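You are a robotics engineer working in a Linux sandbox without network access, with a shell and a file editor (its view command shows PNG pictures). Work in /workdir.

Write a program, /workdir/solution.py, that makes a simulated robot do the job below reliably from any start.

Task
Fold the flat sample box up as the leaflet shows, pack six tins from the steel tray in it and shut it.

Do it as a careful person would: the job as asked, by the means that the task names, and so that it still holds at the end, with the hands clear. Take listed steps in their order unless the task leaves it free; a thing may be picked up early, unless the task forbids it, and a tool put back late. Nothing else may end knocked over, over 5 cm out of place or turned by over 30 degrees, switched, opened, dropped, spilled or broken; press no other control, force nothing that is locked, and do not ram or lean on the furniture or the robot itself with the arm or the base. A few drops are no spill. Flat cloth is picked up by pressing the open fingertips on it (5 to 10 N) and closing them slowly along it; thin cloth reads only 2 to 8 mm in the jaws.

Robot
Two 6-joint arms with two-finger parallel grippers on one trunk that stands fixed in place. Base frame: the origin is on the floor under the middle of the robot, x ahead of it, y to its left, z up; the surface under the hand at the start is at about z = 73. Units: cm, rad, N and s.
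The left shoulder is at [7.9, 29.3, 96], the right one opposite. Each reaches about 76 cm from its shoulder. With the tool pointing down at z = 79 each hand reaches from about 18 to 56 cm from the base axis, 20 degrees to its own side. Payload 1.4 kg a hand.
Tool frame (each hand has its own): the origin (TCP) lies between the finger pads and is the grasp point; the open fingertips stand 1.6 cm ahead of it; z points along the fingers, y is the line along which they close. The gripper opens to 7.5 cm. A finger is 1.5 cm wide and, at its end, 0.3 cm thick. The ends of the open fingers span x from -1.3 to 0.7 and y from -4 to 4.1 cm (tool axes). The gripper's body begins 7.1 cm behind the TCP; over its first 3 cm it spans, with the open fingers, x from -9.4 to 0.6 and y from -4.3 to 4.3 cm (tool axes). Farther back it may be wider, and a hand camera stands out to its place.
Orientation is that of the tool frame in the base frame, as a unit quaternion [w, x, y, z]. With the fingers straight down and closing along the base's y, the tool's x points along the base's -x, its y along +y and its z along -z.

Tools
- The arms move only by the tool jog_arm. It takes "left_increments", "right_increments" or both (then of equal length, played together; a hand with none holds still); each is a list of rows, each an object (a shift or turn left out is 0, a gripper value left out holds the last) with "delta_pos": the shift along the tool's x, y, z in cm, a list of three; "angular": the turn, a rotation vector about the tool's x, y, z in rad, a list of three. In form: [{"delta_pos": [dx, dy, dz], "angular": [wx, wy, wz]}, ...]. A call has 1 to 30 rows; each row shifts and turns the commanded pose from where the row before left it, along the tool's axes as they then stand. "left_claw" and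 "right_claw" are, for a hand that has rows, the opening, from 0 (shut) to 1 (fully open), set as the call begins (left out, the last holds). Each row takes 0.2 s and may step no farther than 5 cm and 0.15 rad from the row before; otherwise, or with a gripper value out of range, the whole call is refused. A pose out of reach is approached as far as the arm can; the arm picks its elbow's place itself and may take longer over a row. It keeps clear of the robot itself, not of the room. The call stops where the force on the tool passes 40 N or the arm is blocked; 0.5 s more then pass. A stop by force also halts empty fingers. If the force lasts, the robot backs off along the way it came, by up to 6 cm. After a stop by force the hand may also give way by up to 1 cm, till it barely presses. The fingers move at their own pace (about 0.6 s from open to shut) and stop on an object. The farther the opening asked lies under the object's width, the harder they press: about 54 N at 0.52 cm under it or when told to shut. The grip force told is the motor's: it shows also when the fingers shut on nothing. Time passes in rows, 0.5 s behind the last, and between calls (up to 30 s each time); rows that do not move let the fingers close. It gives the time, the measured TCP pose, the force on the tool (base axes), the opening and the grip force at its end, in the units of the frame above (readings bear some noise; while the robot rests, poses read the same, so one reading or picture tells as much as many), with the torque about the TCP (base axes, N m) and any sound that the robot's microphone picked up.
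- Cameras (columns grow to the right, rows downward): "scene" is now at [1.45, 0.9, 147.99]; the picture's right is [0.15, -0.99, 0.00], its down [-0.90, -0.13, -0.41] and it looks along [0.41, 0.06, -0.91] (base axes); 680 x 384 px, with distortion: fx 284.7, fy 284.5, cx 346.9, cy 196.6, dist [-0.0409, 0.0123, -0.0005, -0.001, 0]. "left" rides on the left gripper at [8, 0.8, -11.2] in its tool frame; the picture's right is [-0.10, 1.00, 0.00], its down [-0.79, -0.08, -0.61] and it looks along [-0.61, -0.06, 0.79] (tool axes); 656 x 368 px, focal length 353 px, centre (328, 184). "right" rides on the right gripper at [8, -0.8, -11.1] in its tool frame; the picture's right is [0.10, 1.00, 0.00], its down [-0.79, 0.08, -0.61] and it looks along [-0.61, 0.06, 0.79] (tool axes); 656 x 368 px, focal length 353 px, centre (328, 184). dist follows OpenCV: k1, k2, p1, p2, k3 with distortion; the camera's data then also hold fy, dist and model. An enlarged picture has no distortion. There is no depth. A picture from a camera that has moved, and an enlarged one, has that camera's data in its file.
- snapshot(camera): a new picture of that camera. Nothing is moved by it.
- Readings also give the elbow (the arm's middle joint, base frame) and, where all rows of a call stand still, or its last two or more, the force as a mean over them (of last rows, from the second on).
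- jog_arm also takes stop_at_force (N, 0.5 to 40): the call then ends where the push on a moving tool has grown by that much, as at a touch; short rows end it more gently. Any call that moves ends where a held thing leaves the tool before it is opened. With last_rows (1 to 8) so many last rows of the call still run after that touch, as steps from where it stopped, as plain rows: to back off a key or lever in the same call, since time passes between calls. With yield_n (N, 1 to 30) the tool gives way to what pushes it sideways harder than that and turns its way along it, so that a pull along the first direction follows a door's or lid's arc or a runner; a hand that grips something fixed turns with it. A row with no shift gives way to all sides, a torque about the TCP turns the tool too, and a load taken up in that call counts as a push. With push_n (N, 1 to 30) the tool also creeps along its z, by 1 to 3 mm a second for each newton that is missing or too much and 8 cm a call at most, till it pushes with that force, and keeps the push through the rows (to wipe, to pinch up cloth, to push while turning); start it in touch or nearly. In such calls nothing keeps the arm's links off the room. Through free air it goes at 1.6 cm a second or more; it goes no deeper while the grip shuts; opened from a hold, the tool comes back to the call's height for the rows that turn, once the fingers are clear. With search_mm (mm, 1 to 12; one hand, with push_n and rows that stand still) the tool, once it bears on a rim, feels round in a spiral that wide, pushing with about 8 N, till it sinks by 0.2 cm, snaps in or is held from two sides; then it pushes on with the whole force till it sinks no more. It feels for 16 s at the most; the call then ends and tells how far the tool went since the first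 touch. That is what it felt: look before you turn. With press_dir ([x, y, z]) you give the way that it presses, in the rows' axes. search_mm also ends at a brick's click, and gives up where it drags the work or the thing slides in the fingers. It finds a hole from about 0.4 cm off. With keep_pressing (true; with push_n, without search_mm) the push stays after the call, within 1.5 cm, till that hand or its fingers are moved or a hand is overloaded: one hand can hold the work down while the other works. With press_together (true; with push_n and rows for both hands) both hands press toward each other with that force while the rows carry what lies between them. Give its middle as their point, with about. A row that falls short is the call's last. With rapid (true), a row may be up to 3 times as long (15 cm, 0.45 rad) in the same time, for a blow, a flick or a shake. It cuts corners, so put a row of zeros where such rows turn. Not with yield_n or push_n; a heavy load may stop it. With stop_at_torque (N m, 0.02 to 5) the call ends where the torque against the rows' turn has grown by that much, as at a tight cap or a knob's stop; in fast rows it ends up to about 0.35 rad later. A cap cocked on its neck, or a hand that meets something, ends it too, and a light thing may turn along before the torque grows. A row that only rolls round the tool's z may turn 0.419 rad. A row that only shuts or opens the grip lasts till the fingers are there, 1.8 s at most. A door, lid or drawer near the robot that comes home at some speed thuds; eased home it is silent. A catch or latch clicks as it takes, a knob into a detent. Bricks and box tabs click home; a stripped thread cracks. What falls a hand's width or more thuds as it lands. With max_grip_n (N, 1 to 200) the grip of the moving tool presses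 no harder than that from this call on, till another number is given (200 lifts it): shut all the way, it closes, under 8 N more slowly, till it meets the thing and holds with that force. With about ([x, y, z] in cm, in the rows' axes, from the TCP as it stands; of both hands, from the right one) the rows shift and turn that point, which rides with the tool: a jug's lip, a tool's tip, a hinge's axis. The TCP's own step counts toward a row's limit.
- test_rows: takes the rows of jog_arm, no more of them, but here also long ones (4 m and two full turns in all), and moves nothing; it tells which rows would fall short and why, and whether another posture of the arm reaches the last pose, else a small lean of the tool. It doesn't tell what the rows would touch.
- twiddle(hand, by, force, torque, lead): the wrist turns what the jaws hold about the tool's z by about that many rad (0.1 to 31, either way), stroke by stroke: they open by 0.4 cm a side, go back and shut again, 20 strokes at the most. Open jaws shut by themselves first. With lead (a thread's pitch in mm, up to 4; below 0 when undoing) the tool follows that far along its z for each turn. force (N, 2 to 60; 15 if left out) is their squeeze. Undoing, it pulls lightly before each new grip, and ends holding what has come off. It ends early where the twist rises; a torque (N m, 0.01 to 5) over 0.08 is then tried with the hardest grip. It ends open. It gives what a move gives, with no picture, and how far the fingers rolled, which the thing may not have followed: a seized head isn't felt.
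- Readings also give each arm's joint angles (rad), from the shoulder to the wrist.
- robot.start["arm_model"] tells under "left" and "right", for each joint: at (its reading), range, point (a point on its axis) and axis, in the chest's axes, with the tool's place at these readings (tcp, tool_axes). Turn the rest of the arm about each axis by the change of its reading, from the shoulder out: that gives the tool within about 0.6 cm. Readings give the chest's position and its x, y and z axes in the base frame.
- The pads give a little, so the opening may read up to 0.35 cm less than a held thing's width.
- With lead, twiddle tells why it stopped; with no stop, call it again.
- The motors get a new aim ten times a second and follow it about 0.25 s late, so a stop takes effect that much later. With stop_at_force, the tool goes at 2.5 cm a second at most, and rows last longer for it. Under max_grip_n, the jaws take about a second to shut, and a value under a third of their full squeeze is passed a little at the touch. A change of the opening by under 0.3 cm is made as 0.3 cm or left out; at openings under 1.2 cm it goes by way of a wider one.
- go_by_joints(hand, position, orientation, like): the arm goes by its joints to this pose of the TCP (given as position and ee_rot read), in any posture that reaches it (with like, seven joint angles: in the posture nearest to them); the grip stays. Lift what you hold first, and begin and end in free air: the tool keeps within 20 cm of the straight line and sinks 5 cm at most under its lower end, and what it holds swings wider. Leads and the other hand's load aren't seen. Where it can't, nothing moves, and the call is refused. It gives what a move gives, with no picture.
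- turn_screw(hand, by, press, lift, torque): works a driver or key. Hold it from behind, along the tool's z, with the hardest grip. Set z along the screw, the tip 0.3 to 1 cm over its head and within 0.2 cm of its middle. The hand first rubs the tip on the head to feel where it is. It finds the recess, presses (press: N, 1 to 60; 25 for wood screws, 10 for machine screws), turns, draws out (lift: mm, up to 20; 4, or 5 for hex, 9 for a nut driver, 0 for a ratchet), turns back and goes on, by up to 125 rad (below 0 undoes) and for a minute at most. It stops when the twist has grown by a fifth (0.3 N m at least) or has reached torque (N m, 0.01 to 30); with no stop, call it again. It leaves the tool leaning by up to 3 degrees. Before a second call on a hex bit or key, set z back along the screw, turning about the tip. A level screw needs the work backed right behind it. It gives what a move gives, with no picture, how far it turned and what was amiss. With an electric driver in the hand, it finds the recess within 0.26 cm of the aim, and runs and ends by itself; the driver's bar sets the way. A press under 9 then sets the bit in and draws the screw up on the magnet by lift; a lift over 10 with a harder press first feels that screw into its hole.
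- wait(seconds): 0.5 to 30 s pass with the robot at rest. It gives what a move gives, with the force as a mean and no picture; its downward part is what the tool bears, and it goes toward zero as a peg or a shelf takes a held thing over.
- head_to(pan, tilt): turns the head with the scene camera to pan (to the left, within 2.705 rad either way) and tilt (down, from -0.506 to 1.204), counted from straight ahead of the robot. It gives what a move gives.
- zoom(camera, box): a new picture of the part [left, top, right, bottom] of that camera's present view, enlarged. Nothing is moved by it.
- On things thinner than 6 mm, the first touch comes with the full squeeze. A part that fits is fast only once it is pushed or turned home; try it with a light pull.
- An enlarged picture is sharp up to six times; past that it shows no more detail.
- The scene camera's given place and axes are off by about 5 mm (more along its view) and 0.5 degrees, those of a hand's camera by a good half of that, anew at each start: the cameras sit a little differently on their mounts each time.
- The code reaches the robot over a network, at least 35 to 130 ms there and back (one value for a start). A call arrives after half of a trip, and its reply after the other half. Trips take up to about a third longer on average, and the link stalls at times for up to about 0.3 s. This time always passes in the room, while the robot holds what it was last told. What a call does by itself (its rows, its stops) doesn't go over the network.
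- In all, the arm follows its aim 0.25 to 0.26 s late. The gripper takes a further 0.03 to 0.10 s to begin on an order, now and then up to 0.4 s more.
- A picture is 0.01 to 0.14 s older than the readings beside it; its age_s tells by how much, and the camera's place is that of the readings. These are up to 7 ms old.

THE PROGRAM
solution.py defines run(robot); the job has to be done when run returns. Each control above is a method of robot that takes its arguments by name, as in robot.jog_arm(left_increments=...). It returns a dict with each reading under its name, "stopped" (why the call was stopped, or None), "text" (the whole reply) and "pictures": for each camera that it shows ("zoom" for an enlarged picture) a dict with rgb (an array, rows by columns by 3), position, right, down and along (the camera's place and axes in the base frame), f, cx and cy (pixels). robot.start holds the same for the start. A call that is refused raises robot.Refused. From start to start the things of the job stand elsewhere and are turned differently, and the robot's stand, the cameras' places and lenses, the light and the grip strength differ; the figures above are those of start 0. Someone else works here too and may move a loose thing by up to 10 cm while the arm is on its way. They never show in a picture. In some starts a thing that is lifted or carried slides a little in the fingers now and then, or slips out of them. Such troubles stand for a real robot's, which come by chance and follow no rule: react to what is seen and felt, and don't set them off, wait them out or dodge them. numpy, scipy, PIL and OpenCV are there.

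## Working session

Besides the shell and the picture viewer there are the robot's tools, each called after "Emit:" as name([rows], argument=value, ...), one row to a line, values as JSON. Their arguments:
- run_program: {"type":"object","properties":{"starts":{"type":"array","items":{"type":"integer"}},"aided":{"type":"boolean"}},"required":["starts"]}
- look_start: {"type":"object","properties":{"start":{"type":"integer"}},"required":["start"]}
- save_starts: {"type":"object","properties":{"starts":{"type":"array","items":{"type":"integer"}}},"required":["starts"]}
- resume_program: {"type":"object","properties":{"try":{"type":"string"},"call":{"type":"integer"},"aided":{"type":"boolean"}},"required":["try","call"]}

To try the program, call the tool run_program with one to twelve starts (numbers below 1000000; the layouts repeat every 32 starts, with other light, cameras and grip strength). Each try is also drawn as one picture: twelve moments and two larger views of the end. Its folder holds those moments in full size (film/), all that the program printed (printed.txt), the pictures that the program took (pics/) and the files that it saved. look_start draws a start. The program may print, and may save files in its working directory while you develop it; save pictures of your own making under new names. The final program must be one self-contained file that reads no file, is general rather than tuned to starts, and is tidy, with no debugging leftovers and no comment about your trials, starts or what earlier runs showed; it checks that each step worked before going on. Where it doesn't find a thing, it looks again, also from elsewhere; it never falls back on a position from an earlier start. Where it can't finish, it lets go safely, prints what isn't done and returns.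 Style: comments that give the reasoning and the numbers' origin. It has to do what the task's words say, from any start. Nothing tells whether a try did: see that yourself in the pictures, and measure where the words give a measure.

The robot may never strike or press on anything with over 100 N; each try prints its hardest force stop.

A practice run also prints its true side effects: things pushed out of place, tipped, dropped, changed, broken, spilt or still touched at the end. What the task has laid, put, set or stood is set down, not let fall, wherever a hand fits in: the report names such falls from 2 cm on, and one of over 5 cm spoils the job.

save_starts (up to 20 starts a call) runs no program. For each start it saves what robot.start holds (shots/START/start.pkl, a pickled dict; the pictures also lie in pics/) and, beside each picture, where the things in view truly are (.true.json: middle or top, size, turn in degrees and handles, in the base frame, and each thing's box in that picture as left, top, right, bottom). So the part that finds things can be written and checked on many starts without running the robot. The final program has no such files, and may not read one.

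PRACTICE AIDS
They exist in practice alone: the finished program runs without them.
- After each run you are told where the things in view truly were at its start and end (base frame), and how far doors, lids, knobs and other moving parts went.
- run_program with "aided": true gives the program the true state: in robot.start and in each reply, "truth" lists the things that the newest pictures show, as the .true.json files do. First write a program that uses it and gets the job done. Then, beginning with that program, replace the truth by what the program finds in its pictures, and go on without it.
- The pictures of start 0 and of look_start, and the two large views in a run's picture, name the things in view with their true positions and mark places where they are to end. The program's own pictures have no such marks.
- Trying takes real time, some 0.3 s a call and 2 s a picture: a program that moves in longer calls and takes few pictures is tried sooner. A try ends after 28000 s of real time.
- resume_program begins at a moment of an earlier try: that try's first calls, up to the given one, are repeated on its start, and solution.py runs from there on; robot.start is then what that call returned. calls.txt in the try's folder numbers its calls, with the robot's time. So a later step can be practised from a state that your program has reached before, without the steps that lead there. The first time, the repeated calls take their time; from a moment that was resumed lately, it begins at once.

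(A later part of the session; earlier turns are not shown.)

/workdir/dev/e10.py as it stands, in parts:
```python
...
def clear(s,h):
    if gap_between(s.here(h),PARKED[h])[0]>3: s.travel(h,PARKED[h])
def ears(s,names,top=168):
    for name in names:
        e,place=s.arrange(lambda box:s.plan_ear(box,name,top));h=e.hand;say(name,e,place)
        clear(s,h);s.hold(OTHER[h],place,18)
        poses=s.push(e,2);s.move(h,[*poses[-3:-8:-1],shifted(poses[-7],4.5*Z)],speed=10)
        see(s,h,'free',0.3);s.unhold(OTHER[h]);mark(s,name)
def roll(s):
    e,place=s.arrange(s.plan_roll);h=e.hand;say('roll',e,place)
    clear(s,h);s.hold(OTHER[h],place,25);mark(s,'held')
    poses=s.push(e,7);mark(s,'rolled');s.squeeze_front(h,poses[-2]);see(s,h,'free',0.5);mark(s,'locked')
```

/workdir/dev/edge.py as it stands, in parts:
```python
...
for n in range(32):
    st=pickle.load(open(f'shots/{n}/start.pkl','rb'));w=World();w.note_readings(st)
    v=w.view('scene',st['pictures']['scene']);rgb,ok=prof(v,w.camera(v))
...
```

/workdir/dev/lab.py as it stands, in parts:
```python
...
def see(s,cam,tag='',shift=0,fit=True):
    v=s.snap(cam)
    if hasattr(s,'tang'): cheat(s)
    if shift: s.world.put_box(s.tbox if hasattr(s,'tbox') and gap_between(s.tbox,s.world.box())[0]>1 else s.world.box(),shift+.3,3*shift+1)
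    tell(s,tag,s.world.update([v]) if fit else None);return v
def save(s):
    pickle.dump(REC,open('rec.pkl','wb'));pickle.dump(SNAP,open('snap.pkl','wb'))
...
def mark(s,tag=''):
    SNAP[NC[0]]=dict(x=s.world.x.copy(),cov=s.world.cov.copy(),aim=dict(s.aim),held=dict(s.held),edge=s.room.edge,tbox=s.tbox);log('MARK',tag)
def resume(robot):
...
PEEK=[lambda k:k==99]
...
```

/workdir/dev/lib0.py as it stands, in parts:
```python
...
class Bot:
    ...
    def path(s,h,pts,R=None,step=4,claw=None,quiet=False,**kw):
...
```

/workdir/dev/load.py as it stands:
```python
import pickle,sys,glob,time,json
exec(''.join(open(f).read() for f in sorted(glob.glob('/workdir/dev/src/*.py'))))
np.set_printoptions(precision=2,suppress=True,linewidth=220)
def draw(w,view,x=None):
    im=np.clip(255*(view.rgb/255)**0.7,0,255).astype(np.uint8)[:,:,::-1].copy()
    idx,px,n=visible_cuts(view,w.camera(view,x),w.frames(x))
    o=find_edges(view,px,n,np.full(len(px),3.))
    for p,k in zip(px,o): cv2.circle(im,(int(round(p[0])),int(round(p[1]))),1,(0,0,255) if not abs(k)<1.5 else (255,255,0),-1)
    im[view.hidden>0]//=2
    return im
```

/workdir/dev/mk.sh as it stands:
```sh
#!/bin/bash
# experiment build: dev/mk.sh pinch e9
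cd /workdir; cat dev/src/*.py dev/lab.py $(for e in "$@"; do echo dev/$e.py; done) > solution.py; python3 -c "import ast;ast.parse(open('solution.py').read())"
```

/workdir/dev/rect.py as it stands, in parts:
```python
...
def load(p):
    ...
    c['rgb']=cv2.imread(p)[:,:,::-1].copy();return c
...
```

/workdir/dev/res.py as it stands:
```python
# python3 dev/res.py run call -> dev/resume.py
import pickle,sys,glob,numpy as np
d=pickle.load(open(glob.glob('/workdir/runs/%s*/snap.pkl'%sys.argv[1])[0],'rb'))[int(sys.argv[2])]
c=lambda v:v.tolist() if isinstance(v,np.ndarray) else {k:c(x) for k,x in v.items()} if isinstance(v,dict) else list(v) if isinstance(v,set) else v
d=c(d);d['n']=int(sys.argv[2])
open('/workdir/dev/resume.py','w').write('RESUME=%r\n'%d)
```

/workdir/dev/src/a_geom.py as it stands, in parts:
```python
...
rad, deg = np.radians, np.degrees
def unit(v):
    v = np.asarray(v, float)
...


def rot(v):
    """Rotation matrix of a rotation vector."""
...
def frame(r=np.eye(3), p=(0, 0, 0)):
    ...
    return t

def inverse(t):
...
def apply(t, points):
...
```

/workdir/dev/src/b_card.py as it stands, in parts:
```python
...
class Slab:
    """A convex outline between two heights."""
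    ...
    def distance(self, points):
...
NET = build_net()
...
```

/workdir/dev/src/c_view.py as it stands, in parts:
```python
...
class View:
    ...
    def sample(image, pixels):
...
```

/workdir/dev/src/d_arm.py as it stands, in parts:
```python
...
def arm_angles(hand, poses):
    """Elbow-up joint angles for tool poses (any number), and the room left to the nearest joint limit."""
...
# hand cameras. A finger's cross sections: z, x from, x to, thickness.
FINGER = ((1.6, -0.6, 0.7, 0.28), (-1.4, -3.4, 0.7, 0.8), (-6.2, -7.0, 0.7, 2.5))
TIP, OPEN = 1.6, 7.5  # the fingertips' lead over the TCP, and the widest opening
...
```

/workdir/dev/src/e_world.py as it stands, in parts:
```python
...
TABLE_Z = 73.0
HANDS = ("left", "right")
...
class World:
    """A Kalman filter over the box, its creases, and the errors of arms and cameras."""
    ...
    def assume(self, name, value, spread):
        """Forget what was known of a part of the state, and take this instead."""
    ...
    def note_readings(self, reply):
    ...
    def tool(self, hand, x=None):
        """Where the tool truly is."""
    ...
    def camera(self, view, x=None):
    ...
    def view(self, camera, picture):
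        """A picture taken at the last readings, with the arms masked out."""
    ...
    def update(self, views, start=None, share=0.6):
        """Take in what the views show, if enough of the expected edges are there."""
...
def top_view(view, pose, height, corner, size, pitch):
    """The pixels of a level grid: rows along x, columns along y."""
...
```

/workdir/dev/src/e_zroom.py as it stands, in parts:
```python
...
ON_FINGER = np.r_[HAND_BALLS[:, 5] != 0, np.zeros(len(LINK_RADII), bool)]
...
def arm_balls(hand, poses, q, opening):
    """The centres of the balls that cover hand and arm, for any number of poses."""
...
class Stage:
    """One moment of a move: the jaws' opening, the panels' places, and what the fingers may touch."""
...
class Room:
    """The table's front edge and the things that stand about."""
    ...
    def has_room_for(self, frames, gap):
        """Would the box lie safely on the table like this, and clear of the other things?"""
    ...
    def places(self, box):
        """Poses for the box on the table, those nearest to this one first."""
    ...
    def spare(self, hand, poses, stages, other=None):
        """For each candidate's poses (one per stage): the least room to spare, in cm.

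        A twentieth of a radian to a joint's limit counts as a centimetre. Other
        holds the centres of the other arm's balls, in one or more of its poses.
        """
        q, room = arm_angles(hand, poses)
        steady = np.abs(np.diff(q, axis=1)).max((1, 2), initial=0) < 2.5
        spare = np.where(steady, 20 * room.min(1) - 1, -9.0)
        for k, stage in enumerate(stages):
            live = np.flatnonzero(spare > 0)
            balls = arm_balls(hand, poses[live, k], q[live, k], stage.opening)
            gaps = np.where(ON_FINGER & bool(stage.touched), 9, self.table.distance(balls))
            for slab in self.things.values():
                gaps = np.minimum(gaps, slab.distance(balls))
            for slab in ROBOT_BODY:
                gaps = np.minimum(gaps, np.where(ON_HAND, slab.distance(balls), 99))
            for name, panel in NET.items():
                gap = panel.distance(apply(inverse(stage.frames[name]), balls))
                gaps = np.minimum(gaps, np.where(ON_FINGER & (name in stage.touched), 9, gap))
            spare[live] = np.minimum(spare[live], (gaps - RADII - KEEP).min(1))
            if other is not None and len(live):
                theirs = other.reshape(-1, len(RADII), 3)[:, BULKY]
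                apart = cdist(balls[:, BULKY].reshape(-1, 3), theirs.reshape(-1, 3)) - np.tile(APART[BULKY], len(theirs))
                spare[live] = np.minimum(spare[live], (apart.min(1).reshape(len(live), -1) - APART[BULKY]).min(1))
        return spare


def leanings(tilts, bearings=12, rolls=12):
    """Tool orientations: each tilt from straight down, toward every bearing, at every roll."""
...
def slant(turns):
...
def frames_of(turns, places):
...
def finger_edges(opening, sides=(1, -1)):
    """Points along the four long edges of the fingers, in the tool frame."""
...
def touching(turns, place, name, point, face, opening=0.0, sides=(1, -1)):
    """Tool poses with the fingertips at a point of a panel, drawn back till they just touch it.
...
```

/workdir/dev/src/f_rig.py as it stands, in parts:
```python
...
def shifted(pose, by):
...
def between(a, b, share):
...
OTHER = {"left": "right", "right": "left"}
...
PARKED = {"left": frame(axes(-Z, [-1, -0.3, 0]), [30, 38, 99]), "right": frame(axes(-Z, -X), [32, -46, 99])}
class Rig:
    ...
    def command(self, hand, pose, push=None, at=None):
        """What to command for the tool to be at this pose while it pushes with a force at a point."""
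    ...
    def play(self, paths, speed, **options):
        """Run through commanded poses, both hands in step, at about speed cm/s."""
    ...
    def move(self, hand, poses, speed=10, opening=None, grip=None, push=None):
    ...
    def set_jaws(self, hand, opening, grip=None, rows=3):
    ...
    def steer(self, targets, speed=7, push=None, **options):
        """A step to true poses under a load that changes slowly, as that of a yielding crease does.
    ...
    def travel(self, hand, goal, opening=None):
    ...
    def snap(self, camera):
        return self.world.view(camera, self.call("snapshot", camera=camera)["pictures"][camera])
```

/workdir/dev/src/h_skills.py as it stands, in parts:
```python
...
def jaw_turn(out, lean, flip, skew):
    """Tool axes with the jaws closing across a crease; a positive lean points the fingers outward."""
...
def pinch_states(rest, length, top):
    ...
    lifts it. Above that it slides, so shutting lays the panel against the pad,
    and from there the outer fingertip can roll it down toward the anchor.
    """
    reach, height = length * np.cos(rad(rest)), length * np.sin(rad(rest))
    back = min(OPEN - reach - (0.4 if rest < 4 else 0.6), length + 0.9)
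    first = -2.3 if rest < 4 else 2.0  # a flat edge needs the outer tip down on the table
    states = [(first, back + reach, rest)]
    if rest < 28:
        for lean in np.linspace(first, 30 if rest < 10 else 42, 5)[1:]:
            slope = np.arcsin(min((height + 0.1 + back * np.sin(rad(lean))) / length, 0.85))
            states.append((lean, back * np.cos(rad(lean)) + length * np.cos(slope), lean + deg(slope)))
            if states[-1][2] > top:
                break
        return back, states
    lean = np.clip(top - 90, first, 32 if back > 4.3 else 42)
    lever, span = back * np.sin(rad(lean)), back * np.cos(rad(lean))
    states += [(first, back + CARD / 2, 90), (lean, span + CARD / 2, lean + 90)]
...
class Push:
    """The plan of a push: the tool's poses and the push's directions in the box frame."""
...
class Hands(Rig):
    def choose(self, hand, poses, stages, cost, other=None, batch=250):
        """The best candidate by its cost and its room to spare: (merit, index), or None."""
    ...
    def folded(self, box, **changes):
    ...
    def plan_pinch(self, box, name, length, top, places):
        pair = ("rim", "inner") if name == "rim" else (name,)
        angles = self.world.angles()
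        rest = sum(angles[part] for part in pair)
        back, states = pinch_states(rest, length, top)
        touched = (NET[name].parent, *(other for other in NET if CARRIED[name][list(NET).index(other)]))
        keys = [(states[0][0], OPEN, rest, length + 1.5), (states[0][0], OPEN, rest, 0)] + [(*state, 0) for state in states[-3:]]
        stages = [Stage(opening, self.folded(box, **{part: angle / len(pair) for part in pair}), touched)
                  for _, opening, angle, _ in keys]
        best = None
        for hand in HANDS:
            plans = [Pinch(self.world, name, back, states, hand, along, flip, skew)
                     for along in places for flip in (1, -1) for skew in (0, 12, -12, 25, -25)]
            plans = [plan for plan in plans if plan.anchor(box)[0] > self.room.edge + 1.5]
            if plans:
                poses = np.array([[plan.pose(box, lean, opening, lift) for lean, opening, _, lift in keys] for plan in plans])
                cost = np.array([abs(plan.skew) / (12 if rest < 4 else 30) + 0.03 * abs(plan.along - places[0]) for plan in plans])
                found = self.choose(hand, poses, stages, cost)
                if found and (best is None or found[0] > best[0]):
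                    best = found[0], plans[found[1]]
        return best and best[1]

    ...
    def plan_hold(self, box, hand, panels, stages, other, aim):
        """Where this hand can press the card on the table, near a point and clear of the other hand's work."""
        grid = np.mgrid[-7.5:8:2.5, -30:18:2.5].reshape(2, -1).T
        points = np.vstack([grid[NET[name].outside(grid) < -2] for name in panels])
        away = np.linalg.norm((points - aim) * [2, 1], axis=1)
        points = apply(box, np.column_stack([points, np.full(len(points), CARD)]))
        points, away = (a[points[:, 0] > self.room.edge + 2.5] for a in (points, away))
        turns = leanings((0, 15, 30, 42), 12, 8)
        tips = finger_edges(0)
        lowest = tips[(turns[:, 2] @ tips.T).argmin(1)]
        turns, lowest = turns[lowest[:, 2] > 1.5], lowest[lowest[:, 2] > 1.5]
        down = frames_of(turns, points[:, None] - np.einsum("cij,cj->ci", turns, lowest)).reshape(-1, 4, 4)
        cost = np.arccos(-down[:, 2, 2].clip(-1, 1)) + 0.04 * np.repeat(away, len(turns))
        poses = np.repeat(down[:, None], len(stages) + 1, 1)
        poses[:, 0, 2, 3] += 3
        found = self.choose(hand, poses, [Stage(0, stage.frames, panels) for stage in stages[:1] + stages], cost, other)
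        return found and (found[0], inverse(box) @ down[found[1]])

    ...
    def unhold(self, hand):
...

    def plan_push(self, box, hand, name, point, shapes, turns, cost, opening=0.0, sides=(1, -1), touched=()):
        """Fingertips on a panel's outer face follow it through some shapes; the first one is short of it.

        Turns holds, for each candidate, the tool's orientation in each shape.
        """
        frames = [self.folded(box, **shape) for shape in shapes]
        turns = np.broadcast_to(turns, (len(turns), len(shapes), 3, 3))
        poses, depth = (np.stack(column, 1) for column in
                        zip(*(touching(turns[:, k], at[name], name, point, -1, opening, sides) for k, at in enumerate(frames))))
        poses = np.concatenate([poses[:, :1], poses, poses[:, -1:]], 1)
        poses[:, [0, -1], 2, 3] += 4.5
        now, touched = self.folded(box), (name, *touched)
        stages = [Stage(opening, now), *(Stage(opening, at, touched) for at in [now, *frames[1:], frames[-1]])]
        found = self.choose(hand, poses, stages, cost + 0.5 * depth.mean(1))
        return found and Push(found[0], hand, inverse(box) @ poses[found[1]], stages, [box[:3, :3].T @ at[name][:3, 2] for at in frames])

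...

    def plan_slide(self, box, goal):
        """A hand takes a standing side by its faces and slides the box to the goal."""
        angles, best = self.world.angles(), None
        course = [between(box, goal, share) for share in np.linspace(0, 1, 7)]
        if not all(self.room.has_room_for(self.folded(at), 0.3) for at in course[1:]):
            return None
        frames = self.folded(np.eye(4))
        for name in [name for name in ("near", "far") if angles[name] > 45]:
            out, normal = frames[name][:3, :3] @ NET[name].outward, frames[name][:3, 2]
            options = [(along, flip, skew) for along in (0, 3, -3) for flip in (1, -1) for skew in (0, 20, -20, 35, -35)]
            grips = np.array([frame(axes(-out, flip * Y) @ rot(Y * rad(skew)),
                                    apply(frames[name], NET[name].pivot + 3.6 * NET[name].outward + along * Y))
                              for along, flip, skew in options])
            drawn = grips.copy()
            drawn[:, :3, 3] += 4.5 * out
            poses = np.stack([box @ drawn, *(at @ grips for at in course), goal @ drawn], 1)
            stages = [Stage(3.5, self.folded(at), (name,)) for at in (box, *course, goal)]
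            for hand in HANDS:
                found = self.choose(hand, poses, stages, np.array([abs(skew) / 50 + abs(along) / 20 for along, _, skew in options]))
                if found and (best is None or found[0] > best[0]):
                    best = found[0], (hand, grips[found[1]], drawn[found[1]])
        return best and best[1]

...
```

View /tmp/m.png

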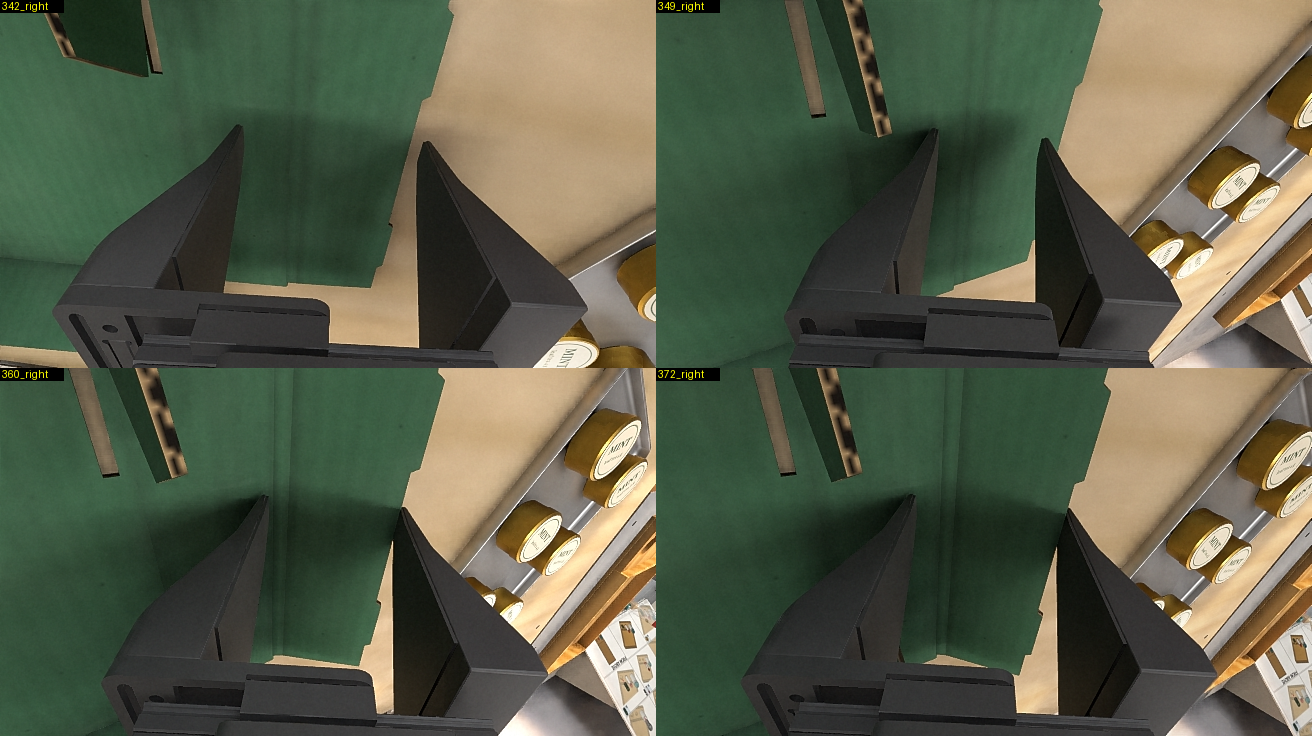

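```bash
cd /workdir
python3 - <<'E'
p='dev/src/d_arm.py';s=open(p).read()
s=s.replace("FINGER = ((1.6, -0.6, 0.7, 0.28), (-1.4, -3.4, 0.7, 0.8), (-6.2, -7.0, 0.7, 2.5))","FINGER = ((1.6, -0.6, 0.7, 0.28), (-1.4, -4.1, 0.7, 0.8), (-6.2, -9.4, 0.7, 2.5))")
open(p,'w').write(s)
p='dev/src/e_zroom.py';s=open(p).read()
s=s.replace("""np.where(ON_FINGER & bool(stage.touched), 9, self.table.distance(balls))""","""np.where(ON_FINGER & ("table" in stage.touched), 9, self.table.distance(balls))""")
open(p,'w').write(s)
p='dev/src/h_skills.py';s=open(p).read()
s=s.replace("""touched = (NET[name].parent, *(other""","""touched = ("table", NET[name].parent, *(other""")
s=s.replace("30 if rest < 10 else 42","30 if rest < 4 else 42")
s=s.replace("""[Stage(0, stage.frames, panels) for""","""[Stage(0, stage.frames, ("table", *panels)) for""")
a=s.index("    def plan_push(");b=s.index("    def plan_slide(")
s=s[:a]+'''    def following(self, box, name, point, shapes, turns, openings, sides=(1, -1), touched=()):
        """Fingertips come down beside a panel and follow its outer face through some shapes.

        Turns holds, for each candidate, the tool's orientation in each shape. Gives
        the candidates' poses, the stages, the pushes' directions, and a cost for
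        meeting the panel with the finger's side rather than its tip.
        """
        frames = [self.folded(box, **shape) for shape in shapes]
        turns = np.broadcast_to(turns, (len(turns), len(shapes), 3, 3))
        poses, depth = (np.stack(column, 1) for column in
                        zip(*(touching(turns[:, k], at[name], name, point, -1, openings[k], sides) for k, at in enumerate(frames))))
        normals = [at[name][:3, 2] for at in frames]
        poses = np.concatenate([poses[:, :1], poses], 1)
        poses[:, :2, :3, 3] -= 1.2 * unit(normals[0] * [1, 1, 0])
        poses[:, 0, 2, 3] += 4.5
        stages = [Stage(opening, at, (name, *touched)) for opening, at in zip(openings, frames)]
        return poses, [Stage(openings[0], frames[0]), *stages], [normals[0], *normals], 0.5 * depth.mean(1)

    def best_push(self, box, hand, poses, stages, normals, cost):
        found = self.choose(hand, poses, stages, cost)
        return found and Push(found[0], hand, inverse(box) @ poses[found[1]], stages, np.array(normals) @ box[:3, :3])

    def with_holder(self, box, pushes, panels, aim):
        """The best of these pushes for which the other hand can hold the card: (push, the holder's pose)."""
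        best = None
        for push in sorted(filter(None, pushes), key=lambda push: -push.merit)[:3]:
            some = np.unique(np.linspace(0, len(push.normals) - 1, 5).round().astype(int))
            poses = box @ push.poses[some]
            sweep = np.array([arm_balls(push.hand, pose, arm_angles(push.hand, pose)[0], push.stages[k].opening) for k, pose in zip(some, poses)])
            found = self.plan_hold(box, OTHER[push.hand], panels, [push.stages[k] for k in some[::2]], sweep, aim)
            if found and (best is None or found[0] + push.merit > best[0]):
                best = found[0] + push.merit, (push, found[1])
        return best and best[1]

    def plan_ear(self, box, name, top):
        rest = self.world.angles()[name]
        shapes = [{name: angle} for angle in np.linspace(rest, top, 2 + int((top - rest) / 25))]
        point = np.sign(NET[name].outline[0]) * (12.3, 11.6)
        turns = leanings((0, 15, 30, 42))
        poses, stages, normals, cost = self.following(box, name, point, shapes, turns[:, None], [0] * len(shapes))
        pushes = [self.best_push(box, hand, poses, stages, normals, cost + 0.6 * slant(turns)) for hand in HANDS]
        return self.with_holder(box, pushes, ("front", "lid", "back", "floor"), (0, 0))

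    def plan_roll(self, box):
        """One hand scoops the inner wall up and pushes it over the ears; on the way its jaws open astride the front wall.

        The front crease has the longest lever and yields first. Past 115 degrees
        of bend, friction at the fingertip no longer keeps the front wall up, so
        from there the outer finger backs it while both go straight down.
        """
        angles = self.world.angles()
        rest = angles["rim"] + angles["inner"]
        # The front wall's angle, the bend at its top, the share left of the first lean, and the opening.
        course = [(0, rest, 1, 0), (4, rest + 12, 1, 0), (22, rest + 14, 1, 0), (45, rest + 14, 1, 0), (68, rest + 14, 0.9, 1),
                  (90, rest + 18, 0.7, 2), (93, max(rest + 25, 65), 0.45, 3.2), (92, 90, 0.2, 4.4), (90, 115, 0, 5)]
        shapes = [{"front": front, "rim": min(bend - spring, 90), "inner": max(spring, bend - 90)}
                  for front, bend, *_ in course for spring in [angles["inner"] + min(0.5 * (bend - rest), 15)]]
        options = [(lean, skew) for lean in (-25, -35, -45) for skew in (0, 12, -12, 25, -25)]
        cost = np.array([abs(lean + 35) / 60 + abs(skew) / 70 for lean, skew in options])
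        done = self.folded(box, front=90, rim=90, inner=90, near=90, far=90, **{name: 90 for name in NET if name.endswith("ear")})
        touched = ("front", "rim", "inner", "near front ear", "far front ear")
        pushes = []
        for flip in (1, -1):
            turns = np.array([[jaw_turn(box[:3, 1], share * lean, flip, skew) for _, _, share, _ in course] for lean, skew in options])
            poses, stages, normals, drawn = self.following(box, "inner", (0, 16.3), shapes, turns, [step[3] for step in course], (-flip,), ("rim",))
            # Astride the wall: the opening, the place of the jaws' middle, and the tips' height.
            astride = [(3.8, 6.1, 3.3), (3.5, 6.2, 1.5), (0.9, 7.35, 1.5), (3.5, 7.35, 7.5)]
            poses = np.concatenate([poses, frames_of(turns[:, -1:], apply(box, [(0, v, z) for _, v, z in astride]) - TIP * turns[:, -1:, :, 2])], 1)
            stages += [Stage(opening, done, touched) for opening, _, _ in astride]
            pushes += [self.best_push(box, hand, poses, stages, normals, cost + drawn) for hand in HANDS]
        return self.with_holder(box, pushes, ("floor",), (0, -2))

    def push(self, push, seed):
        """Run a push while the other hand holds the card. Seed is about the force that it takes."""
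        hand = push.hand
        self.travel(hand, self.world.box() @ push.poses[0], push.stages[0].opening)
        self.check(hand)
        box = self.world.box()
        poses, normals = box @ push.poses, push.normals @ box[:3, :3].T
        self.move(hand, poses[:2], speed=7)
        for k in range(2, len(normals)):
            for again in range(3):
                self.steer({hand: poses[k]}, push={hand: seed * normals[k]} if (k, again) == (2, 0) else None,
                           **{hand + "_claw": push.stages[k].opening / OPEN})
                lag = (apply(poses[k], TIP * Z) - apply(self.world.tool(hand), TIP * Z)) @ normals[k]
                if lag < (0.25 if k == len(normals) - 1 else 0.7):
                    break
            self.peek(hand, k)
        return poses

    def squeeze_front(self, push, poses):
        """From the end of the roll, go down astride the double wall and shut the jaws so that its tabs go home."""
        hand, claw = push.hand, push.hand + "_claw"
        for k in (-4, -3):
            self.steer({hand: poses[k]}, 4, **{claw: push.stages[k].opening / OPEN}, max_grip_n=30)
            self.peek(hand, 20)
        self.unhold(OTHER[hand])
        self.play({hand: [self.command(hand, between(poses[-3], poses[-2], 0.5))] * 3}, 5, **{claw: 2.0 / OPEN})
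        self.peek(hand, 21)
        self.play({hand: [self.command(hand, poses[-2])] * 6}, 5, **{claw: 0.0}, max_grip_n=40)
        self.peek(hand, 22)
        self.set_jaws(hand, 3.5)
        self.move(hand, poses[-1], speed=8)

'''+s[b:]
open(p,'w').write(s)
p='dev/e10.py';s=open(p).read()
s=s.replace("s.move(h,[*poses[-3:-8:-1],shifted(poses[-7],4.5*Z)],speed=10)","back=[p for p,st in zip(poses[1:],e.stages[1:])][::-1][1:6];s.move(h,[*back,shifted(back[-1],4.5*Z)],speed=10)")
s=s.replace("poses=s.push(e,7);mark(s,'rolled');s.squeeze_front(h,poses[-2])","poses=s.push(e,4);mark(s,'rolled');s.squeeze_front(e,poses)")
open(p,'w').write(s)
E
cat > dev/plan1.py <<'E'
import sys;sys.path.insert(0,'dev')
from load import *
class R: start=pickle.load(open('shots/10/start.pkl','rb'))
s=Hands(R);s.room=Room(25,{})
for k,v in dict(near=66,far=70,rim=22.3,inner=2.9).items(): s.world.assume(k,v,1)
for n in ['far back ear','near back ear','far front ear','near front ear']: s.world.assume(n,82,1)
def ff(v,n=1): return ','.join('%.*f'%(n,x) for x in np.ravel(v))
p=s.plan_roll(frame(rot(Z*rad(6)),[39.4,-20,73]))
if p:
  for T,st in zip(p[0].poses,p[0].stages): print(ff(apply(T,TIP*Z)),ff(T[:3,2],2),st.opening)
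  print(ff(p[1][:3,3]),ff(p[1][:3,2],2))
for x in (38,46):
  print('x',x)
  for yaw in (45,15,0,-30,-60,-90):
    row='';t=time.time()
    for y in (-30,-24,-18,-12,-6,0):
        p=s.plan_roll(frame(rot(Z*rad(yaw)),[x,y,73]));row+=' %s'%(p[0].hand[0]+'%+.1f'%p[0].merit if p else '  .  ')
    print('%4d'%yaw,row,'%.1f s'%(time.time()-t))
E
python3 dev/plan1.py
```

```text
Traceback (most recent call last):
  File "/workdir/dev/plan1.py", line 8, in <module>
    p=s.plan_roll(frame(rot(Z*rad(6)),[39.4,-20,73]))
  File "<string>", line 1180, in plan_roll
TypeError: load.Hands.folded() got multiple values for keyword argument 'near'
```

```bash
cd /workdir; sed -i 's/name.endswith("ear")/name.endswith(" ear")/' dev/src/h_skills.py; python3 dev/plan1.py
```

```text
x 38
  45    .     .     .     .     .     .   0.3 s
  15    .     .   l-0.5 l-0.4 l-0.4 l-0.3 1.4 s
   0    .     .   l-0.7 l-0.3 l-0.3 l-0.3 1.8 s
 -30    .     .     .   l-0.6 l-0.6 l-0.6 1.0 s
 -60    .     .     .     .     .     .   0.2 s
 -90    .     .     .     .     .     .   0.2 s
x 46
  45    .     .     .   l-0.8 l-0.8 l-0.8 1.8 s
  15    .     .     .   l-0.8 l-0.3 l-0.3 1.0 s
   0    .     .     .     .   l-0.7 l-0.2 0.7 s
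 -30    .     .     .     .     .     .   0.2 s
 -60    .     .     .     .     .     .   0.2 s
 -90    .     .     .     .     .     .   0.2 s
```

```bash
cd /workdir; python3 - <<'E'
import json,glob
names=set()
for n in range(32):
    seen={}
    for f in glob.glob(f'shots/{n}/pics/*.true.json'):
        for t in json.load(open(f))['things']:
            names.add(t['name']);seen.setdefault(t['name'],t)
    b=seen['flat sample box'];t=seen.get('steel tray')
    print(n,[round(x) for x in b['centre'][:2]],round((b['yaw']+360)%360-180),t and ([round(x) for x in t['centre'][:2]],round(t['yaw'])))
print(names);print(seen.get('steel tray'))
E
```

```text
0 [35, -18] 17 ([41, 16], -23)
1 [46, -3] -15 ([44, 26], 102)
2 [46, -8] -16 ([44, 30], 136)
3 [49, -10] 2 None
4 [51, -14] 8 ([48, 17], 4)
5 [41, -16] -7 None
6 [43, -10] -6 None
7 [49, -17] 31 None
8 [40, -9] 26 ([51, 18], -124)
9 [39, -16] 22 None
10 [38, -23] 3 None
11 [33, -8] 13 ([34, 28], 61)
12 [48, -20] 2 None
13 [47, -27] 35 None
14 [45, -5] -25 ([53, 22], -99)
15 [44, -13] -6 ([45, 17], -114)
16 [37, -9] -8 None
17 [44, -16] 14 ([47, 20], -88)
18 [42, -26] -4 ([47, 16], 136)
19 [44, -16] -27 None
20 [54, -14] -29 ([56, 21], -172)
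21 [35, -17] -22 ([34, 15], -99)
22 [42, -8] -4 None
23 [46, -27] -6 None
24 [40, -14] 13 ([38, 20], 95)
25 [44, -6] -27 None
26 [49, -25] -4 ([56, 8], -61)
27 [51, -24] -28 ([57, 11], 40)
28 [52, -25] 6 ([45, 10], -153)
29 [52, -13] -3 ([55, 19], -88)
30 [44, -30] 9 ([37, 2], -90)
31 [49, -10] -27 None
{'tin', 'flat sample box inner wall', 'flat sample box lid', 'flat sample box front wall', 'flat sample box left side', 'flat sample box', 'flat sample box right front ear', 'flat sample box left front ear', 'flat sample box back wall', 'flat sample box right lid wing', 'flat sample box right side', 'steel tray', 'flat sample box wall top', 'flat sample box right back ear', 'flat sample box inside'}
None
```

```bash
cd /workdir; cat > dev/tops.py <<'E'
import sys;sys.path.insert(0,'dev')
from load import *
from PIL import Image
out=[]
for n in map(int,sys.argv[1:]):
    st=pickle.load(open(f'shots/{n}/start.pkl','rb'));w=World();w.note_readings(st)
    v=w.view('scene',st['pictures']['scene'])
    px,shown=top_view(v,w.camera(v),TABLE_Z,np.array([10.,-80.]),(170,280),0.5)
    rgb=v.sample(v.rgb,px);rgb[~shown]*=0.35
    im=np.ascontiguousarray(rgb[::-1,::-1].clip(0,255).astype(np.uint8))
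    cv2.putText(im,str(n),(4,14),0,0.5,(255,255,0));out.append(im)
Image.fromarray(np.vstack([np.hstack(out[i:i+4]) for i in range(0,len(out),4)])).save('/tmp/m.png')
E
python3 dev/tops.py $(seq 0 31)
```

```text
(no output)
```

View /tmp/m.png

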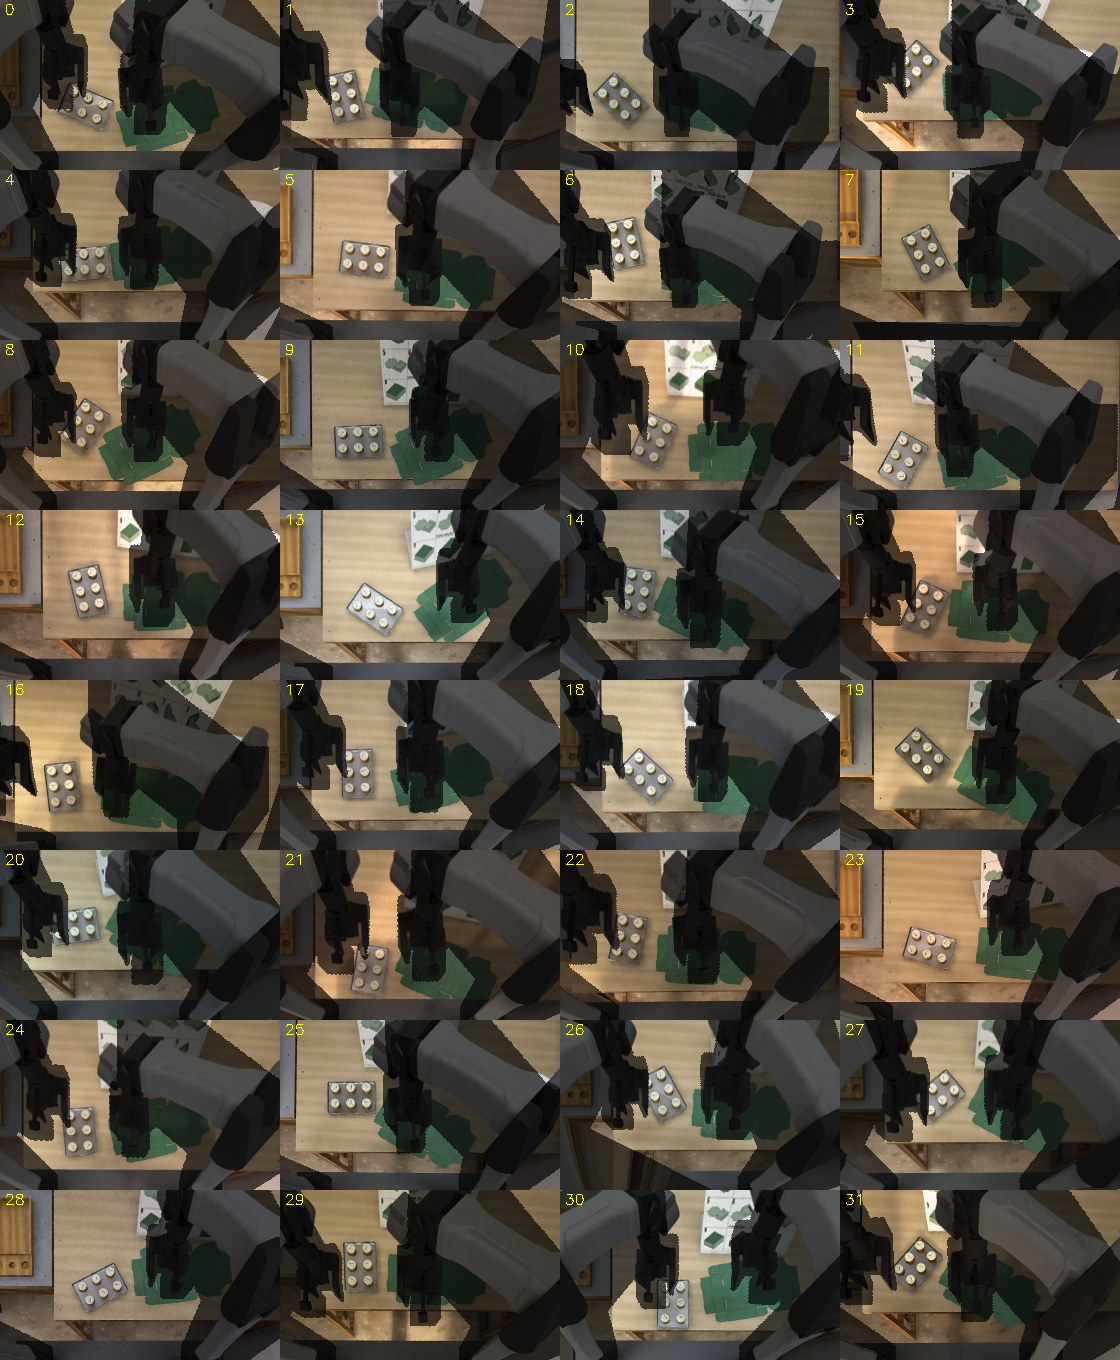

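```bash
cd /workdir; python3 - <<'E'
p='dev/src/h_skills.py';s=open(p).read()
s=s.replace("""        options = [(lean, skew) for lean in (-25, -35, -45) for skew in (0, 12, -12, 25, -25)]
        cost = np.array([abs(lean + 35) / 60 + abs(skew) / 70 for lean, skew in options])
""","""        options = [(first, last, skew) for first in (-25, -35, -45) for last in (0, -8, -16) for skew in (0, 12, -12, 22, -22)]
        cost = np.array([abs(first + 35) / 60 + abs(last) / 20 + abs(skew) / 70 for first, last, skew in options])
""")
s=s.replace("""jaw_turn(box[:3, 1], share * lean, flip, skew) for _, _, share, _ in course] for lean, skew in options])""","""jaw_turn(box[:3, 1], last + step[2] * (first - last), flip, skew) for step in course]
                              for first, last, skew in options])""")
s=s.replace("""            astride = [(3.8, 6.1, 3.3), (3.5, 6.2, 1.5), (0.9, 7.35, 1.5), (3.5, 7.35, 7.5)]
            poses = np.concatenate([poses, frames_of(turns[:, -1:], apply(box, [(0, v, z) for _, v, z in astride]) - TIP * turns[:, -1:, :, 2])], 1)
            stages += [Stage(opening, done, touched) for opening, _, _ in astride]
""","""            astride = [(3.8, 8.0, 3.0), (3.5, 7.9, 1.1), (0.9, 7.8, 1.3), (3.5, 9.1, 1.3)]
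            down = [frames_of(turns[:, -1], apply(box, [0, v, z]) - turns[:, -1] @ [0, flip * opening / 2, TIP]) for opening, v, z in astride]
            down[-1][:, :3, 3] -= 6 * turns[:, -1, :, 2]
            poses = np.concatenate([poses, np.stack(down, 1)], 1)
            stages += [Stage(opening, done, touched) for opening, _, _ in astride]
""").replace("the opening, the place of the jaws' middle, and the tips' height.","the opening, and the outer fingertip's place and height.")
open(p,'w').write(s)
E
python3 dev/plan1.py
```

```text
-0.0,17.8,5.0 0.21,-0.69,-0.69 0
-0.0,17.8,0.5 0.21,-0.69,-0.69 0
-0.0,16.0,2.2 0.21,-0.69,-0.69 0
-0.0,14.5,4.9 0.21,-0.69,-0.69 0
-0.0,12.1,7.2 0.21,-0.69,-0.69 0
-0.0,9.3,8.0 0.21,-0.65,-0.73 1
-0.0,6.4,7.4 0.21,-0.55,-0.81 2
-0.0,5.7,6.2 0.21,-0.41,-0.89 3.2
-0.0,6.0,4.8 0.21,-0.26,-0.94 4.4
-0.0,6.7,3.7 0.21,-0.14,-0.97 5
-0.0,6.1,3.3 0.21,-0.14,-0.97 3.8
-0.0,6.2,1.3 0.21,-0.14,-0.97 3.5
0.0,7.4,1.4 0.21,-0.14,-0.97 0.9
-1.2,8.2,7.4 0.21,-0.14,-0.97 3.5
-0.4,-4.7,2.0 0.15,0.21,-0.97
x 38
  45    .     .     .     .     .     .   0.7 s
  15    .     .   l-0.5 l-0.4 l-0.4 l-0.3 1.8 s
   0    .     .   l-0.7 l-0.3 l-0.3 l-0.3 2.4 s
 -30    .     .     .   l-0.6 l-0.6 l-0.6 1.5 s
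 -60    .     .     .     .     .     .   0.5 s
 -90    .     .     .     .     .     .   0.5 s
x 46
  45    .     .   l-1.2 l-0.8 l-0.8 l-0.8 2.6 s
  15    .     .     .   l-0.8 l-0.3 l-0.3 1.5 s
   0    .     .     .   l-1.1 l-0.7 l-0.2 1.3 s
 -30    .     .     .     .     .     .   0.5 s
 -60    .     .     .     .     .     .   0.5 s
 -90    .     .     .     .     .     .   0.5 s
```

```bash
cd /workdir; cat > dev/why.py <<'E'
def why(s,top=3):
    """patch choose to explain"""
    old=s.choose
    def choose(hand,poses,stages,cost,other=None,batch=250):
        r=old(hand,poses,stages,cost,other,batch)
        if r is None:
            q,room=arm_angles(hand,poses);k=room.min(1).argmax()
            ok=np.flatnonzero(room.min(1)>0.05)
            print(hand,'n',len(poses),'reachable',len(ok),'best room',np.round(room[k],2),'q',np.round(q[k,room[k].argmin()],2))
            if len(ok):
                ok=ok[:300];sp=np.array([s.room.spare(hand,poses[ok][:,[j]],[st],other) for j,st in enumerate(stages)]).T
                for i in np.argsort(-sp.min(1))[:top]: print('   ',ok[i],np.round(sp[i],1))
        else: print(hand,'ok',r)
        return r
    s.choose=choose
E
cat > /tmp/t.py <<'E'
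exec(open('dev/plan1.py').read().split("p=s.plan_roll")[0]);exec(open('dev/why.py').read());why(s)
for yaw in (0,15,30):
  print('yaw',yaw);s.plan_roll(frame(rot(Z*rad(yaw)),[38,-24,73]))
E
python3 /tmp/t.py
```

```text
yaw 0
left n 45 reachable 9 best room [0.73 0.74 0.71 0.67 0.6  0.52 0.42 0.37 0.35 0.35 0.33 0.34 0.38 0.45] q [0.97 1.04 1.1  0.55 1.74 0.99]
    39 [ 1.9 -0.1  1.6  3.2  3.1  2.4  1.4  0.   0.2  1.   2.2  0.4  0.5  1.8]
    44 [ 1.9 -0.1  1.6  3.2  3.1  2.4  1.3 -0.2 -0.   0.9  2.2  0.4  0.5  1.8]
    42 [ 2.   0.   1.8  3.3  3.2  2.4  1.3 -0.2  0.   0.9  2.3  0.5  0.6  4.8]
right n 45 reachable 18 best room [0.52 0.53 0.57 0.6  0.65 0.71 0.79 0.84 0.87 0.82 0.8  0.79 0.81 0.78] q [0.83 0.84 1.48 0.87 2.14 0.76]
    34 [ 1.9 -0.1  1.6  3.2  3.1  2.4  1.4  0.3  0.3  1.   2.2  0.3  0.5  1.8]
    39 [ 1.9 -0.1  1.6  3.2  3.1  2.4  1.4  0.   0.2  1.   2.2  0.4  0.5  1.8]
    44 [ 1.9 -0.1  1.6  3.2  3.1  2.4  1.3 -0.2 -0.   0.9  2.2  0.4  0.5  1.8]
left n 45 reachable 0 best room [0.01 0.01 0.03 0.05 0.08 0.08 0.07 0.05 0.04 0.04 0.05 0.04 0.03 0.08] q [ 0.87  0.68  2.35 -0.74  1.44 -2.05]
right n 45 reachable 0 best room [-0.16 -0.16 -0.19 -0.22 -0.28 -0.35 -0.44 -0.48 -0.49 -0.49 -0.5  -0.5  -0.47 -0.39] q [ 0.61  0.44  2.26  0.42  1.92 -2.56]
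yaw 15
left n 45 reachable 12 best room [0.81 0.82 0.77 0.73 0.65 0.56 0.44 0.38 0.36 0.35 0.34 0.35 0.4  0.44] q [1.03 1.03 1.12 0.62 1.86 1.29]
    25 [ 2.  -0.2  1.7  3.1  3.3  2.7  1.5  0.   0.1  1.   1.9  0.6  0.7  4.5]
    40 [ 1.8  0.1  1.9  2.7  3.2  2.5  1.3 -0.2  0.1  1.   1.9  0.6  0.7  4.5]
    27 [-0.1 -0.3  0.4  0.8  1.4  2.2  1.5  0.   0.1  0.9  2.3  0.5  0.6  2. ]
right n 45 reachable 27 best room [0.7  0.71 0.74 0.76 0.79 0.83 0.87 0.81 0.78 0.76 0.74 0.73 0.74 0.73] q [0.93 0.64 1.84 0.59 2.14 0.57]
    15 [ 2.  -0.2  1.7  3.1  3.3  2.7  1.7  0.5  0.4  1.1  2.4  0.5  0.7  6.7]
    20 [ 2.  -0.2  1.7  3.1  3.3  2.7  1.6  0.3  0.3  1.2  2.5  0.6  0.8  6.7]
    25 [ 2.  -0.2  1.7  3.1  3.3  2.7  1.5  0.   0.1  1.   2.4  0.6  0.7  6.1]
left n 45 reachable 21 best room [0.35 0.35 0.36 0.36 0.37 0.38 0.38 0.37 0.37 0.36 0.37 0.37 0.36 0.41] q [ 1.12  0.66  2.38 -0.73  1.82 -1.71]
    35 [ 2.2  0.1  1.9  3.4  3.2  2.5  1.4 -0.   0.3  1.2  1.   0.6  0.8  3.1]
    36 [ 0.2 -0.1  0.6  1.   1.8  2.4  1.4 -0.   0.2  1.   1.4  0.4  0.2  4.6]
    20 [ 2.  -0.2  1.7  3.1  3.3  2.7  1.6  0.3  0.3  1.2  1.   0.6  0.8  3.1]
right n 45 reachable 0 best room [-0.37 -0.37 -0.4  -0.43 -0.48 -0.55 -0.64 -0.69 -0.72 -0.74 -0.75 -0.75 -0.72 -0.7 ] q [ 0.51  0.71  1.74  1.14  1.73 -2.81]
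yaw 30
left n 45 reachable 15 best room [0.52 0.52 0.52 0.52 0.51 0.51 0.4  0.34 0.32 0.31 0.29 0.3  0.36 0.39] q [1.02 1.07 1.02 0.76 1.77 1.55]
    26 [-1.  -1.  -0.1  0.7  2.3  2.6  1.5 -0.   0.1  0.9  1.6  0.5  0.3  4.3]
    11 [-0.  -1.3  0.9  1.8  3.2  2.8  1.8  0.2  0.2  0.9  1.6  0.5  0.3  4.3]
    43 [ 0.1 -0.9  1.   1.9  2.7  2.4  1.3 -0.2 -0.1  0.7  1.1 -0.8 -1.3  3.5]
right n 45 reachable 39 best room [0.77 0.78 0.8  0.81 0.83 0.84 0.86 0.87 0.86 0.86 0.85 0.83 0.83 0.84] q [0.98 0.56 1.98 0.59 2.05 0.41]
    21 [-1.  -1.  -0.1  0.7  2.3  2.6  1.6  0.2  0.3  0.9  1.4  0.4  0.2  4.6]
    26 [-1.  -1.  -0.1  0.7  2.3  2.6  1.5 -0.   0.1  0.9  1.6  0.5  0.3  4.3]
    16 [-1.  -1.  -0.1  0.7  2.3  2.6  1.7  0.5  0.4  0.9  1.6 -0.2 -0.   4.8]
left n 45 reachable 15 best room [0.48 0.48 0.48 0.48 0.48 0.48 0.4  0.34 0.31 0.31 0.29 0.3  0.36 0.39] q [ 1.04  1.07  1.02  0.77  1.36 -1.57]
    44 [ 1.7 -0.1  1.6  3.2  3.1  2.4  1.3 -0.2 -0.   0.9  2.2  0.4  0.5  6.1]
    42 [-0.3 -0.3  0.6  1.4  2.9  2.4  1.3 -0.2  0.   0.9  2.3  0.5  0.6  6.5]
    27 [ 0.7 -0.3  1.6  2.4  3.2  2.6  1.5  0.   0.1  0.9  2.3  0.5  0.6  6.5]
right n 45 reachable 0 best room [-0.51 -0.51 -0.55 -0.59 -0.66 -0.74 -0.85 -0.91 -0.94 -0.95 -0.96 -0.96 -0.93 -0.89] q [ 0.54  0.61  1.91  1.02  1.82 -3.02]
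```

```bash
cd /workdir; python3 - <<'E'
p='dev/src/h_skills.py';s=open(p).read()
s=s.replace("""        options = [(first, last, skew)""","""        square = dict.fromkeys(("near", "far", "near front ear", "far front ear"), 90)
        for shape in shapes[-3:]:  # by then the wall's top has pressed the ears down
            shape.update(square)
        options = [(first, last, skew)""")
s=s.replace("""self.folded(box, front=90, rim=90, inner=90, near=90, far=90, **{name: 90 for name in NET if name.endswith(" ear")})""","self.folded(box, front=90, rim=90, inner=90, **square)")
s=s.replace("""        poses[:, 0, 2, 3] += 4.5
""","""        lowest = (poses[:, 1, 2, :3] @ finger_edges(openings[0]).T).min(1) + poses[:, 1, 2, 3] - TABLE_Z
        poses[:, :2, 2, 3] += np.maximum(0.35 - lowest, 0)[:, None] + [4.5, 0]
        cost = 0.5 * depth.mean(1) + np.maximum(0.35 - lowest, 0)
""")
s=s.replace("""        return poses, [Stage(openings[0], frames[0]), *stages], [normals[0], *normals], 0.5 * depth.mean(1)""","""        stages[0].touched += ("table",)
        return poses, [Stage(openings[0], frames[0]), *stages], [normals[0], *normals], cost""")
open(p,'w').write(s)
E
python3 dev/plan1.py | tail -14
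```

```text
x 38
  45    .     .     .     .     .     .   0.7 s
  15    .   l-1.0 l-0.4 l-0.3 l-0.3 l-0.2 4.3 s
   0    .   l-1.6 l-0.6 l-0.2 l-0.2 l-0.2 3.5 s
 -30    .   l-2.1 l-0.8 l-0.5 l-0.5 l-0.2 3.0 s
 -60    .     .     .     .     .     .   0.5 s
 -90    .     .     .     .     .     .   0.5 s
x 46
  45    .     .   l-0.9 l-0.3 l-0.3 l-0.3 7.5 s
  15    .   l-3.1 l-1.6 l-0.6 l-0.2 l-0.2 2.8 s
   0    .     .   l-1.6 l-0.9 l-0.6 l-0.1 2.2 s
 -30    .     .     .   l-0.8 l-0.8 l-0.9 1.9 s
 -60    .     .     .     .     .     .   0.5 s
 -90    .     .     .     .     .     .   0.6 s
```

```bash
cd /workdir; cat > /tmp/t.py <<'E'
exec(open('dev/plan1.py').read().split("p=s.plan_roll")[0])
def rect(c,yaw,a,b): return [np.array(c)+rot(Z*rad(yaw))[:2,:2]@[i*a,j*b] for i,j in((1,1),(-1,1),(-1,-1),(1,-1))]
s.room=Room(25,{'tray':Slab(rect([43,11.9],65,12,8),73,75.7),'leaflet':Slab(rect([68,-22],0,7,19),73,100)})
B=frame(rot(Z*rad(6)),[39.4,-25.4,73])
p=s.plan_roll(B);print(p and p[0].merit)
n=0
for g in s.room.places(B):
    if s.room.has_room_for(s.folded(g),2):
        t=time.time();p=s.plan_roll(g);print(ff(g[:2,3]),round(deg(np.arctan2(g[1,0],g[0,0]))),p and (p[0].merit,ff(p[0].poses[-2][:3,2],2),ff(p[1][:3,3]),ff(p[1][:3,2],2)),bool(p and s.plan_slide(B,g)),round(time.time()-t,1));n+=1
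        if n>14: break
E
python3 /tmp/t.py
```

```text
-1.8414000107634179
40.0,-26.0 0 (np.float64(-2.150160259482365), '0.37,-0.26,-0.89', '-3.1,-5.0,1.9', '0.00,0.00,-1.00') False 0.6
40.0,-26.0 15 (np.float64(-1.6120174557981521), '0.00,-0.28,-0.96', '0.4,-2.7,2.0', '0.18,0.18,-0.97') False 0.7
37.0,-26.0 0 (np.float64(-1.8339598376117796), '0.21,-0.27,-0.94', '-3.1,-5.0,1.9', '0.00,0.00,-1.00') False 0.6
37.0,-26.0 15 (np.float64(-1.4755785253874587), '0.00,-0.28,-0.96', '0.4,-2.7,2.0', '0.18,0.18,-0.97') False 0.7
43.0,-26.0 0 None False 0.3
40.0,-26.0 -15 (np.float64(-2.1095752977967823), '0.37,-0.26,-0.89', '0.5,-5.0,2.0', '0.07,0.25,-0.97') False 0.5
40.0,-30.0 0 None False 0.3
37.0,-22.0 15 (np.float64(-0.9649342402933834), '-0.00,-0.14,-0.99', '0.4,-4.8,2.0', '0.07,0.25,-0.97') False 0.9
37.0,-30.0 0 None False 0.3
40.0,-30.0 15 None False 0.3
34.0,-26.0 0 (np.float64(-1.8443354941973884), '0.21,-0.27,-0.94', '-3.1,-5.0,1.9', '0.00,0.00,-1.00') False 0.6
37.0,-26.0 -15 (np.float64(-2.122716567391849), '0.37,-0.26,-0.89', '0.5,-5.0,2.0', '0.07,0.25,-0.97') False 0.5
37.0,-30.0 15 None False 0.3
43.0,-30.0 0 None False 0.2
34.0,-26.0 15 (np.float64(-1.0922260612460413), '-0.00,-0.14,-0.99', '0.6,-4.8,2.0', '-0.07,0.25,-0.97') False 0.6
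```

```bash
cd /workdir; cat > dev/e11.py <<'E'
def main(robot,S):
    s=resume(robot);S.append(s);PEEK[0]=lambda k:True
    roll(s)
    s.travel('left',PARKED['left']);clear(s,'right');see(s,'scene','free');mark(s,'end')
E
python3 dev/res.py 032 376; dev/mk.sh resume e10 e11; tail -3 runs/032_start10/calls.txt
```

```text
374 493.0 s jog_arm
375 495.2 s jog_arm
376 495.3 s snapshot
```

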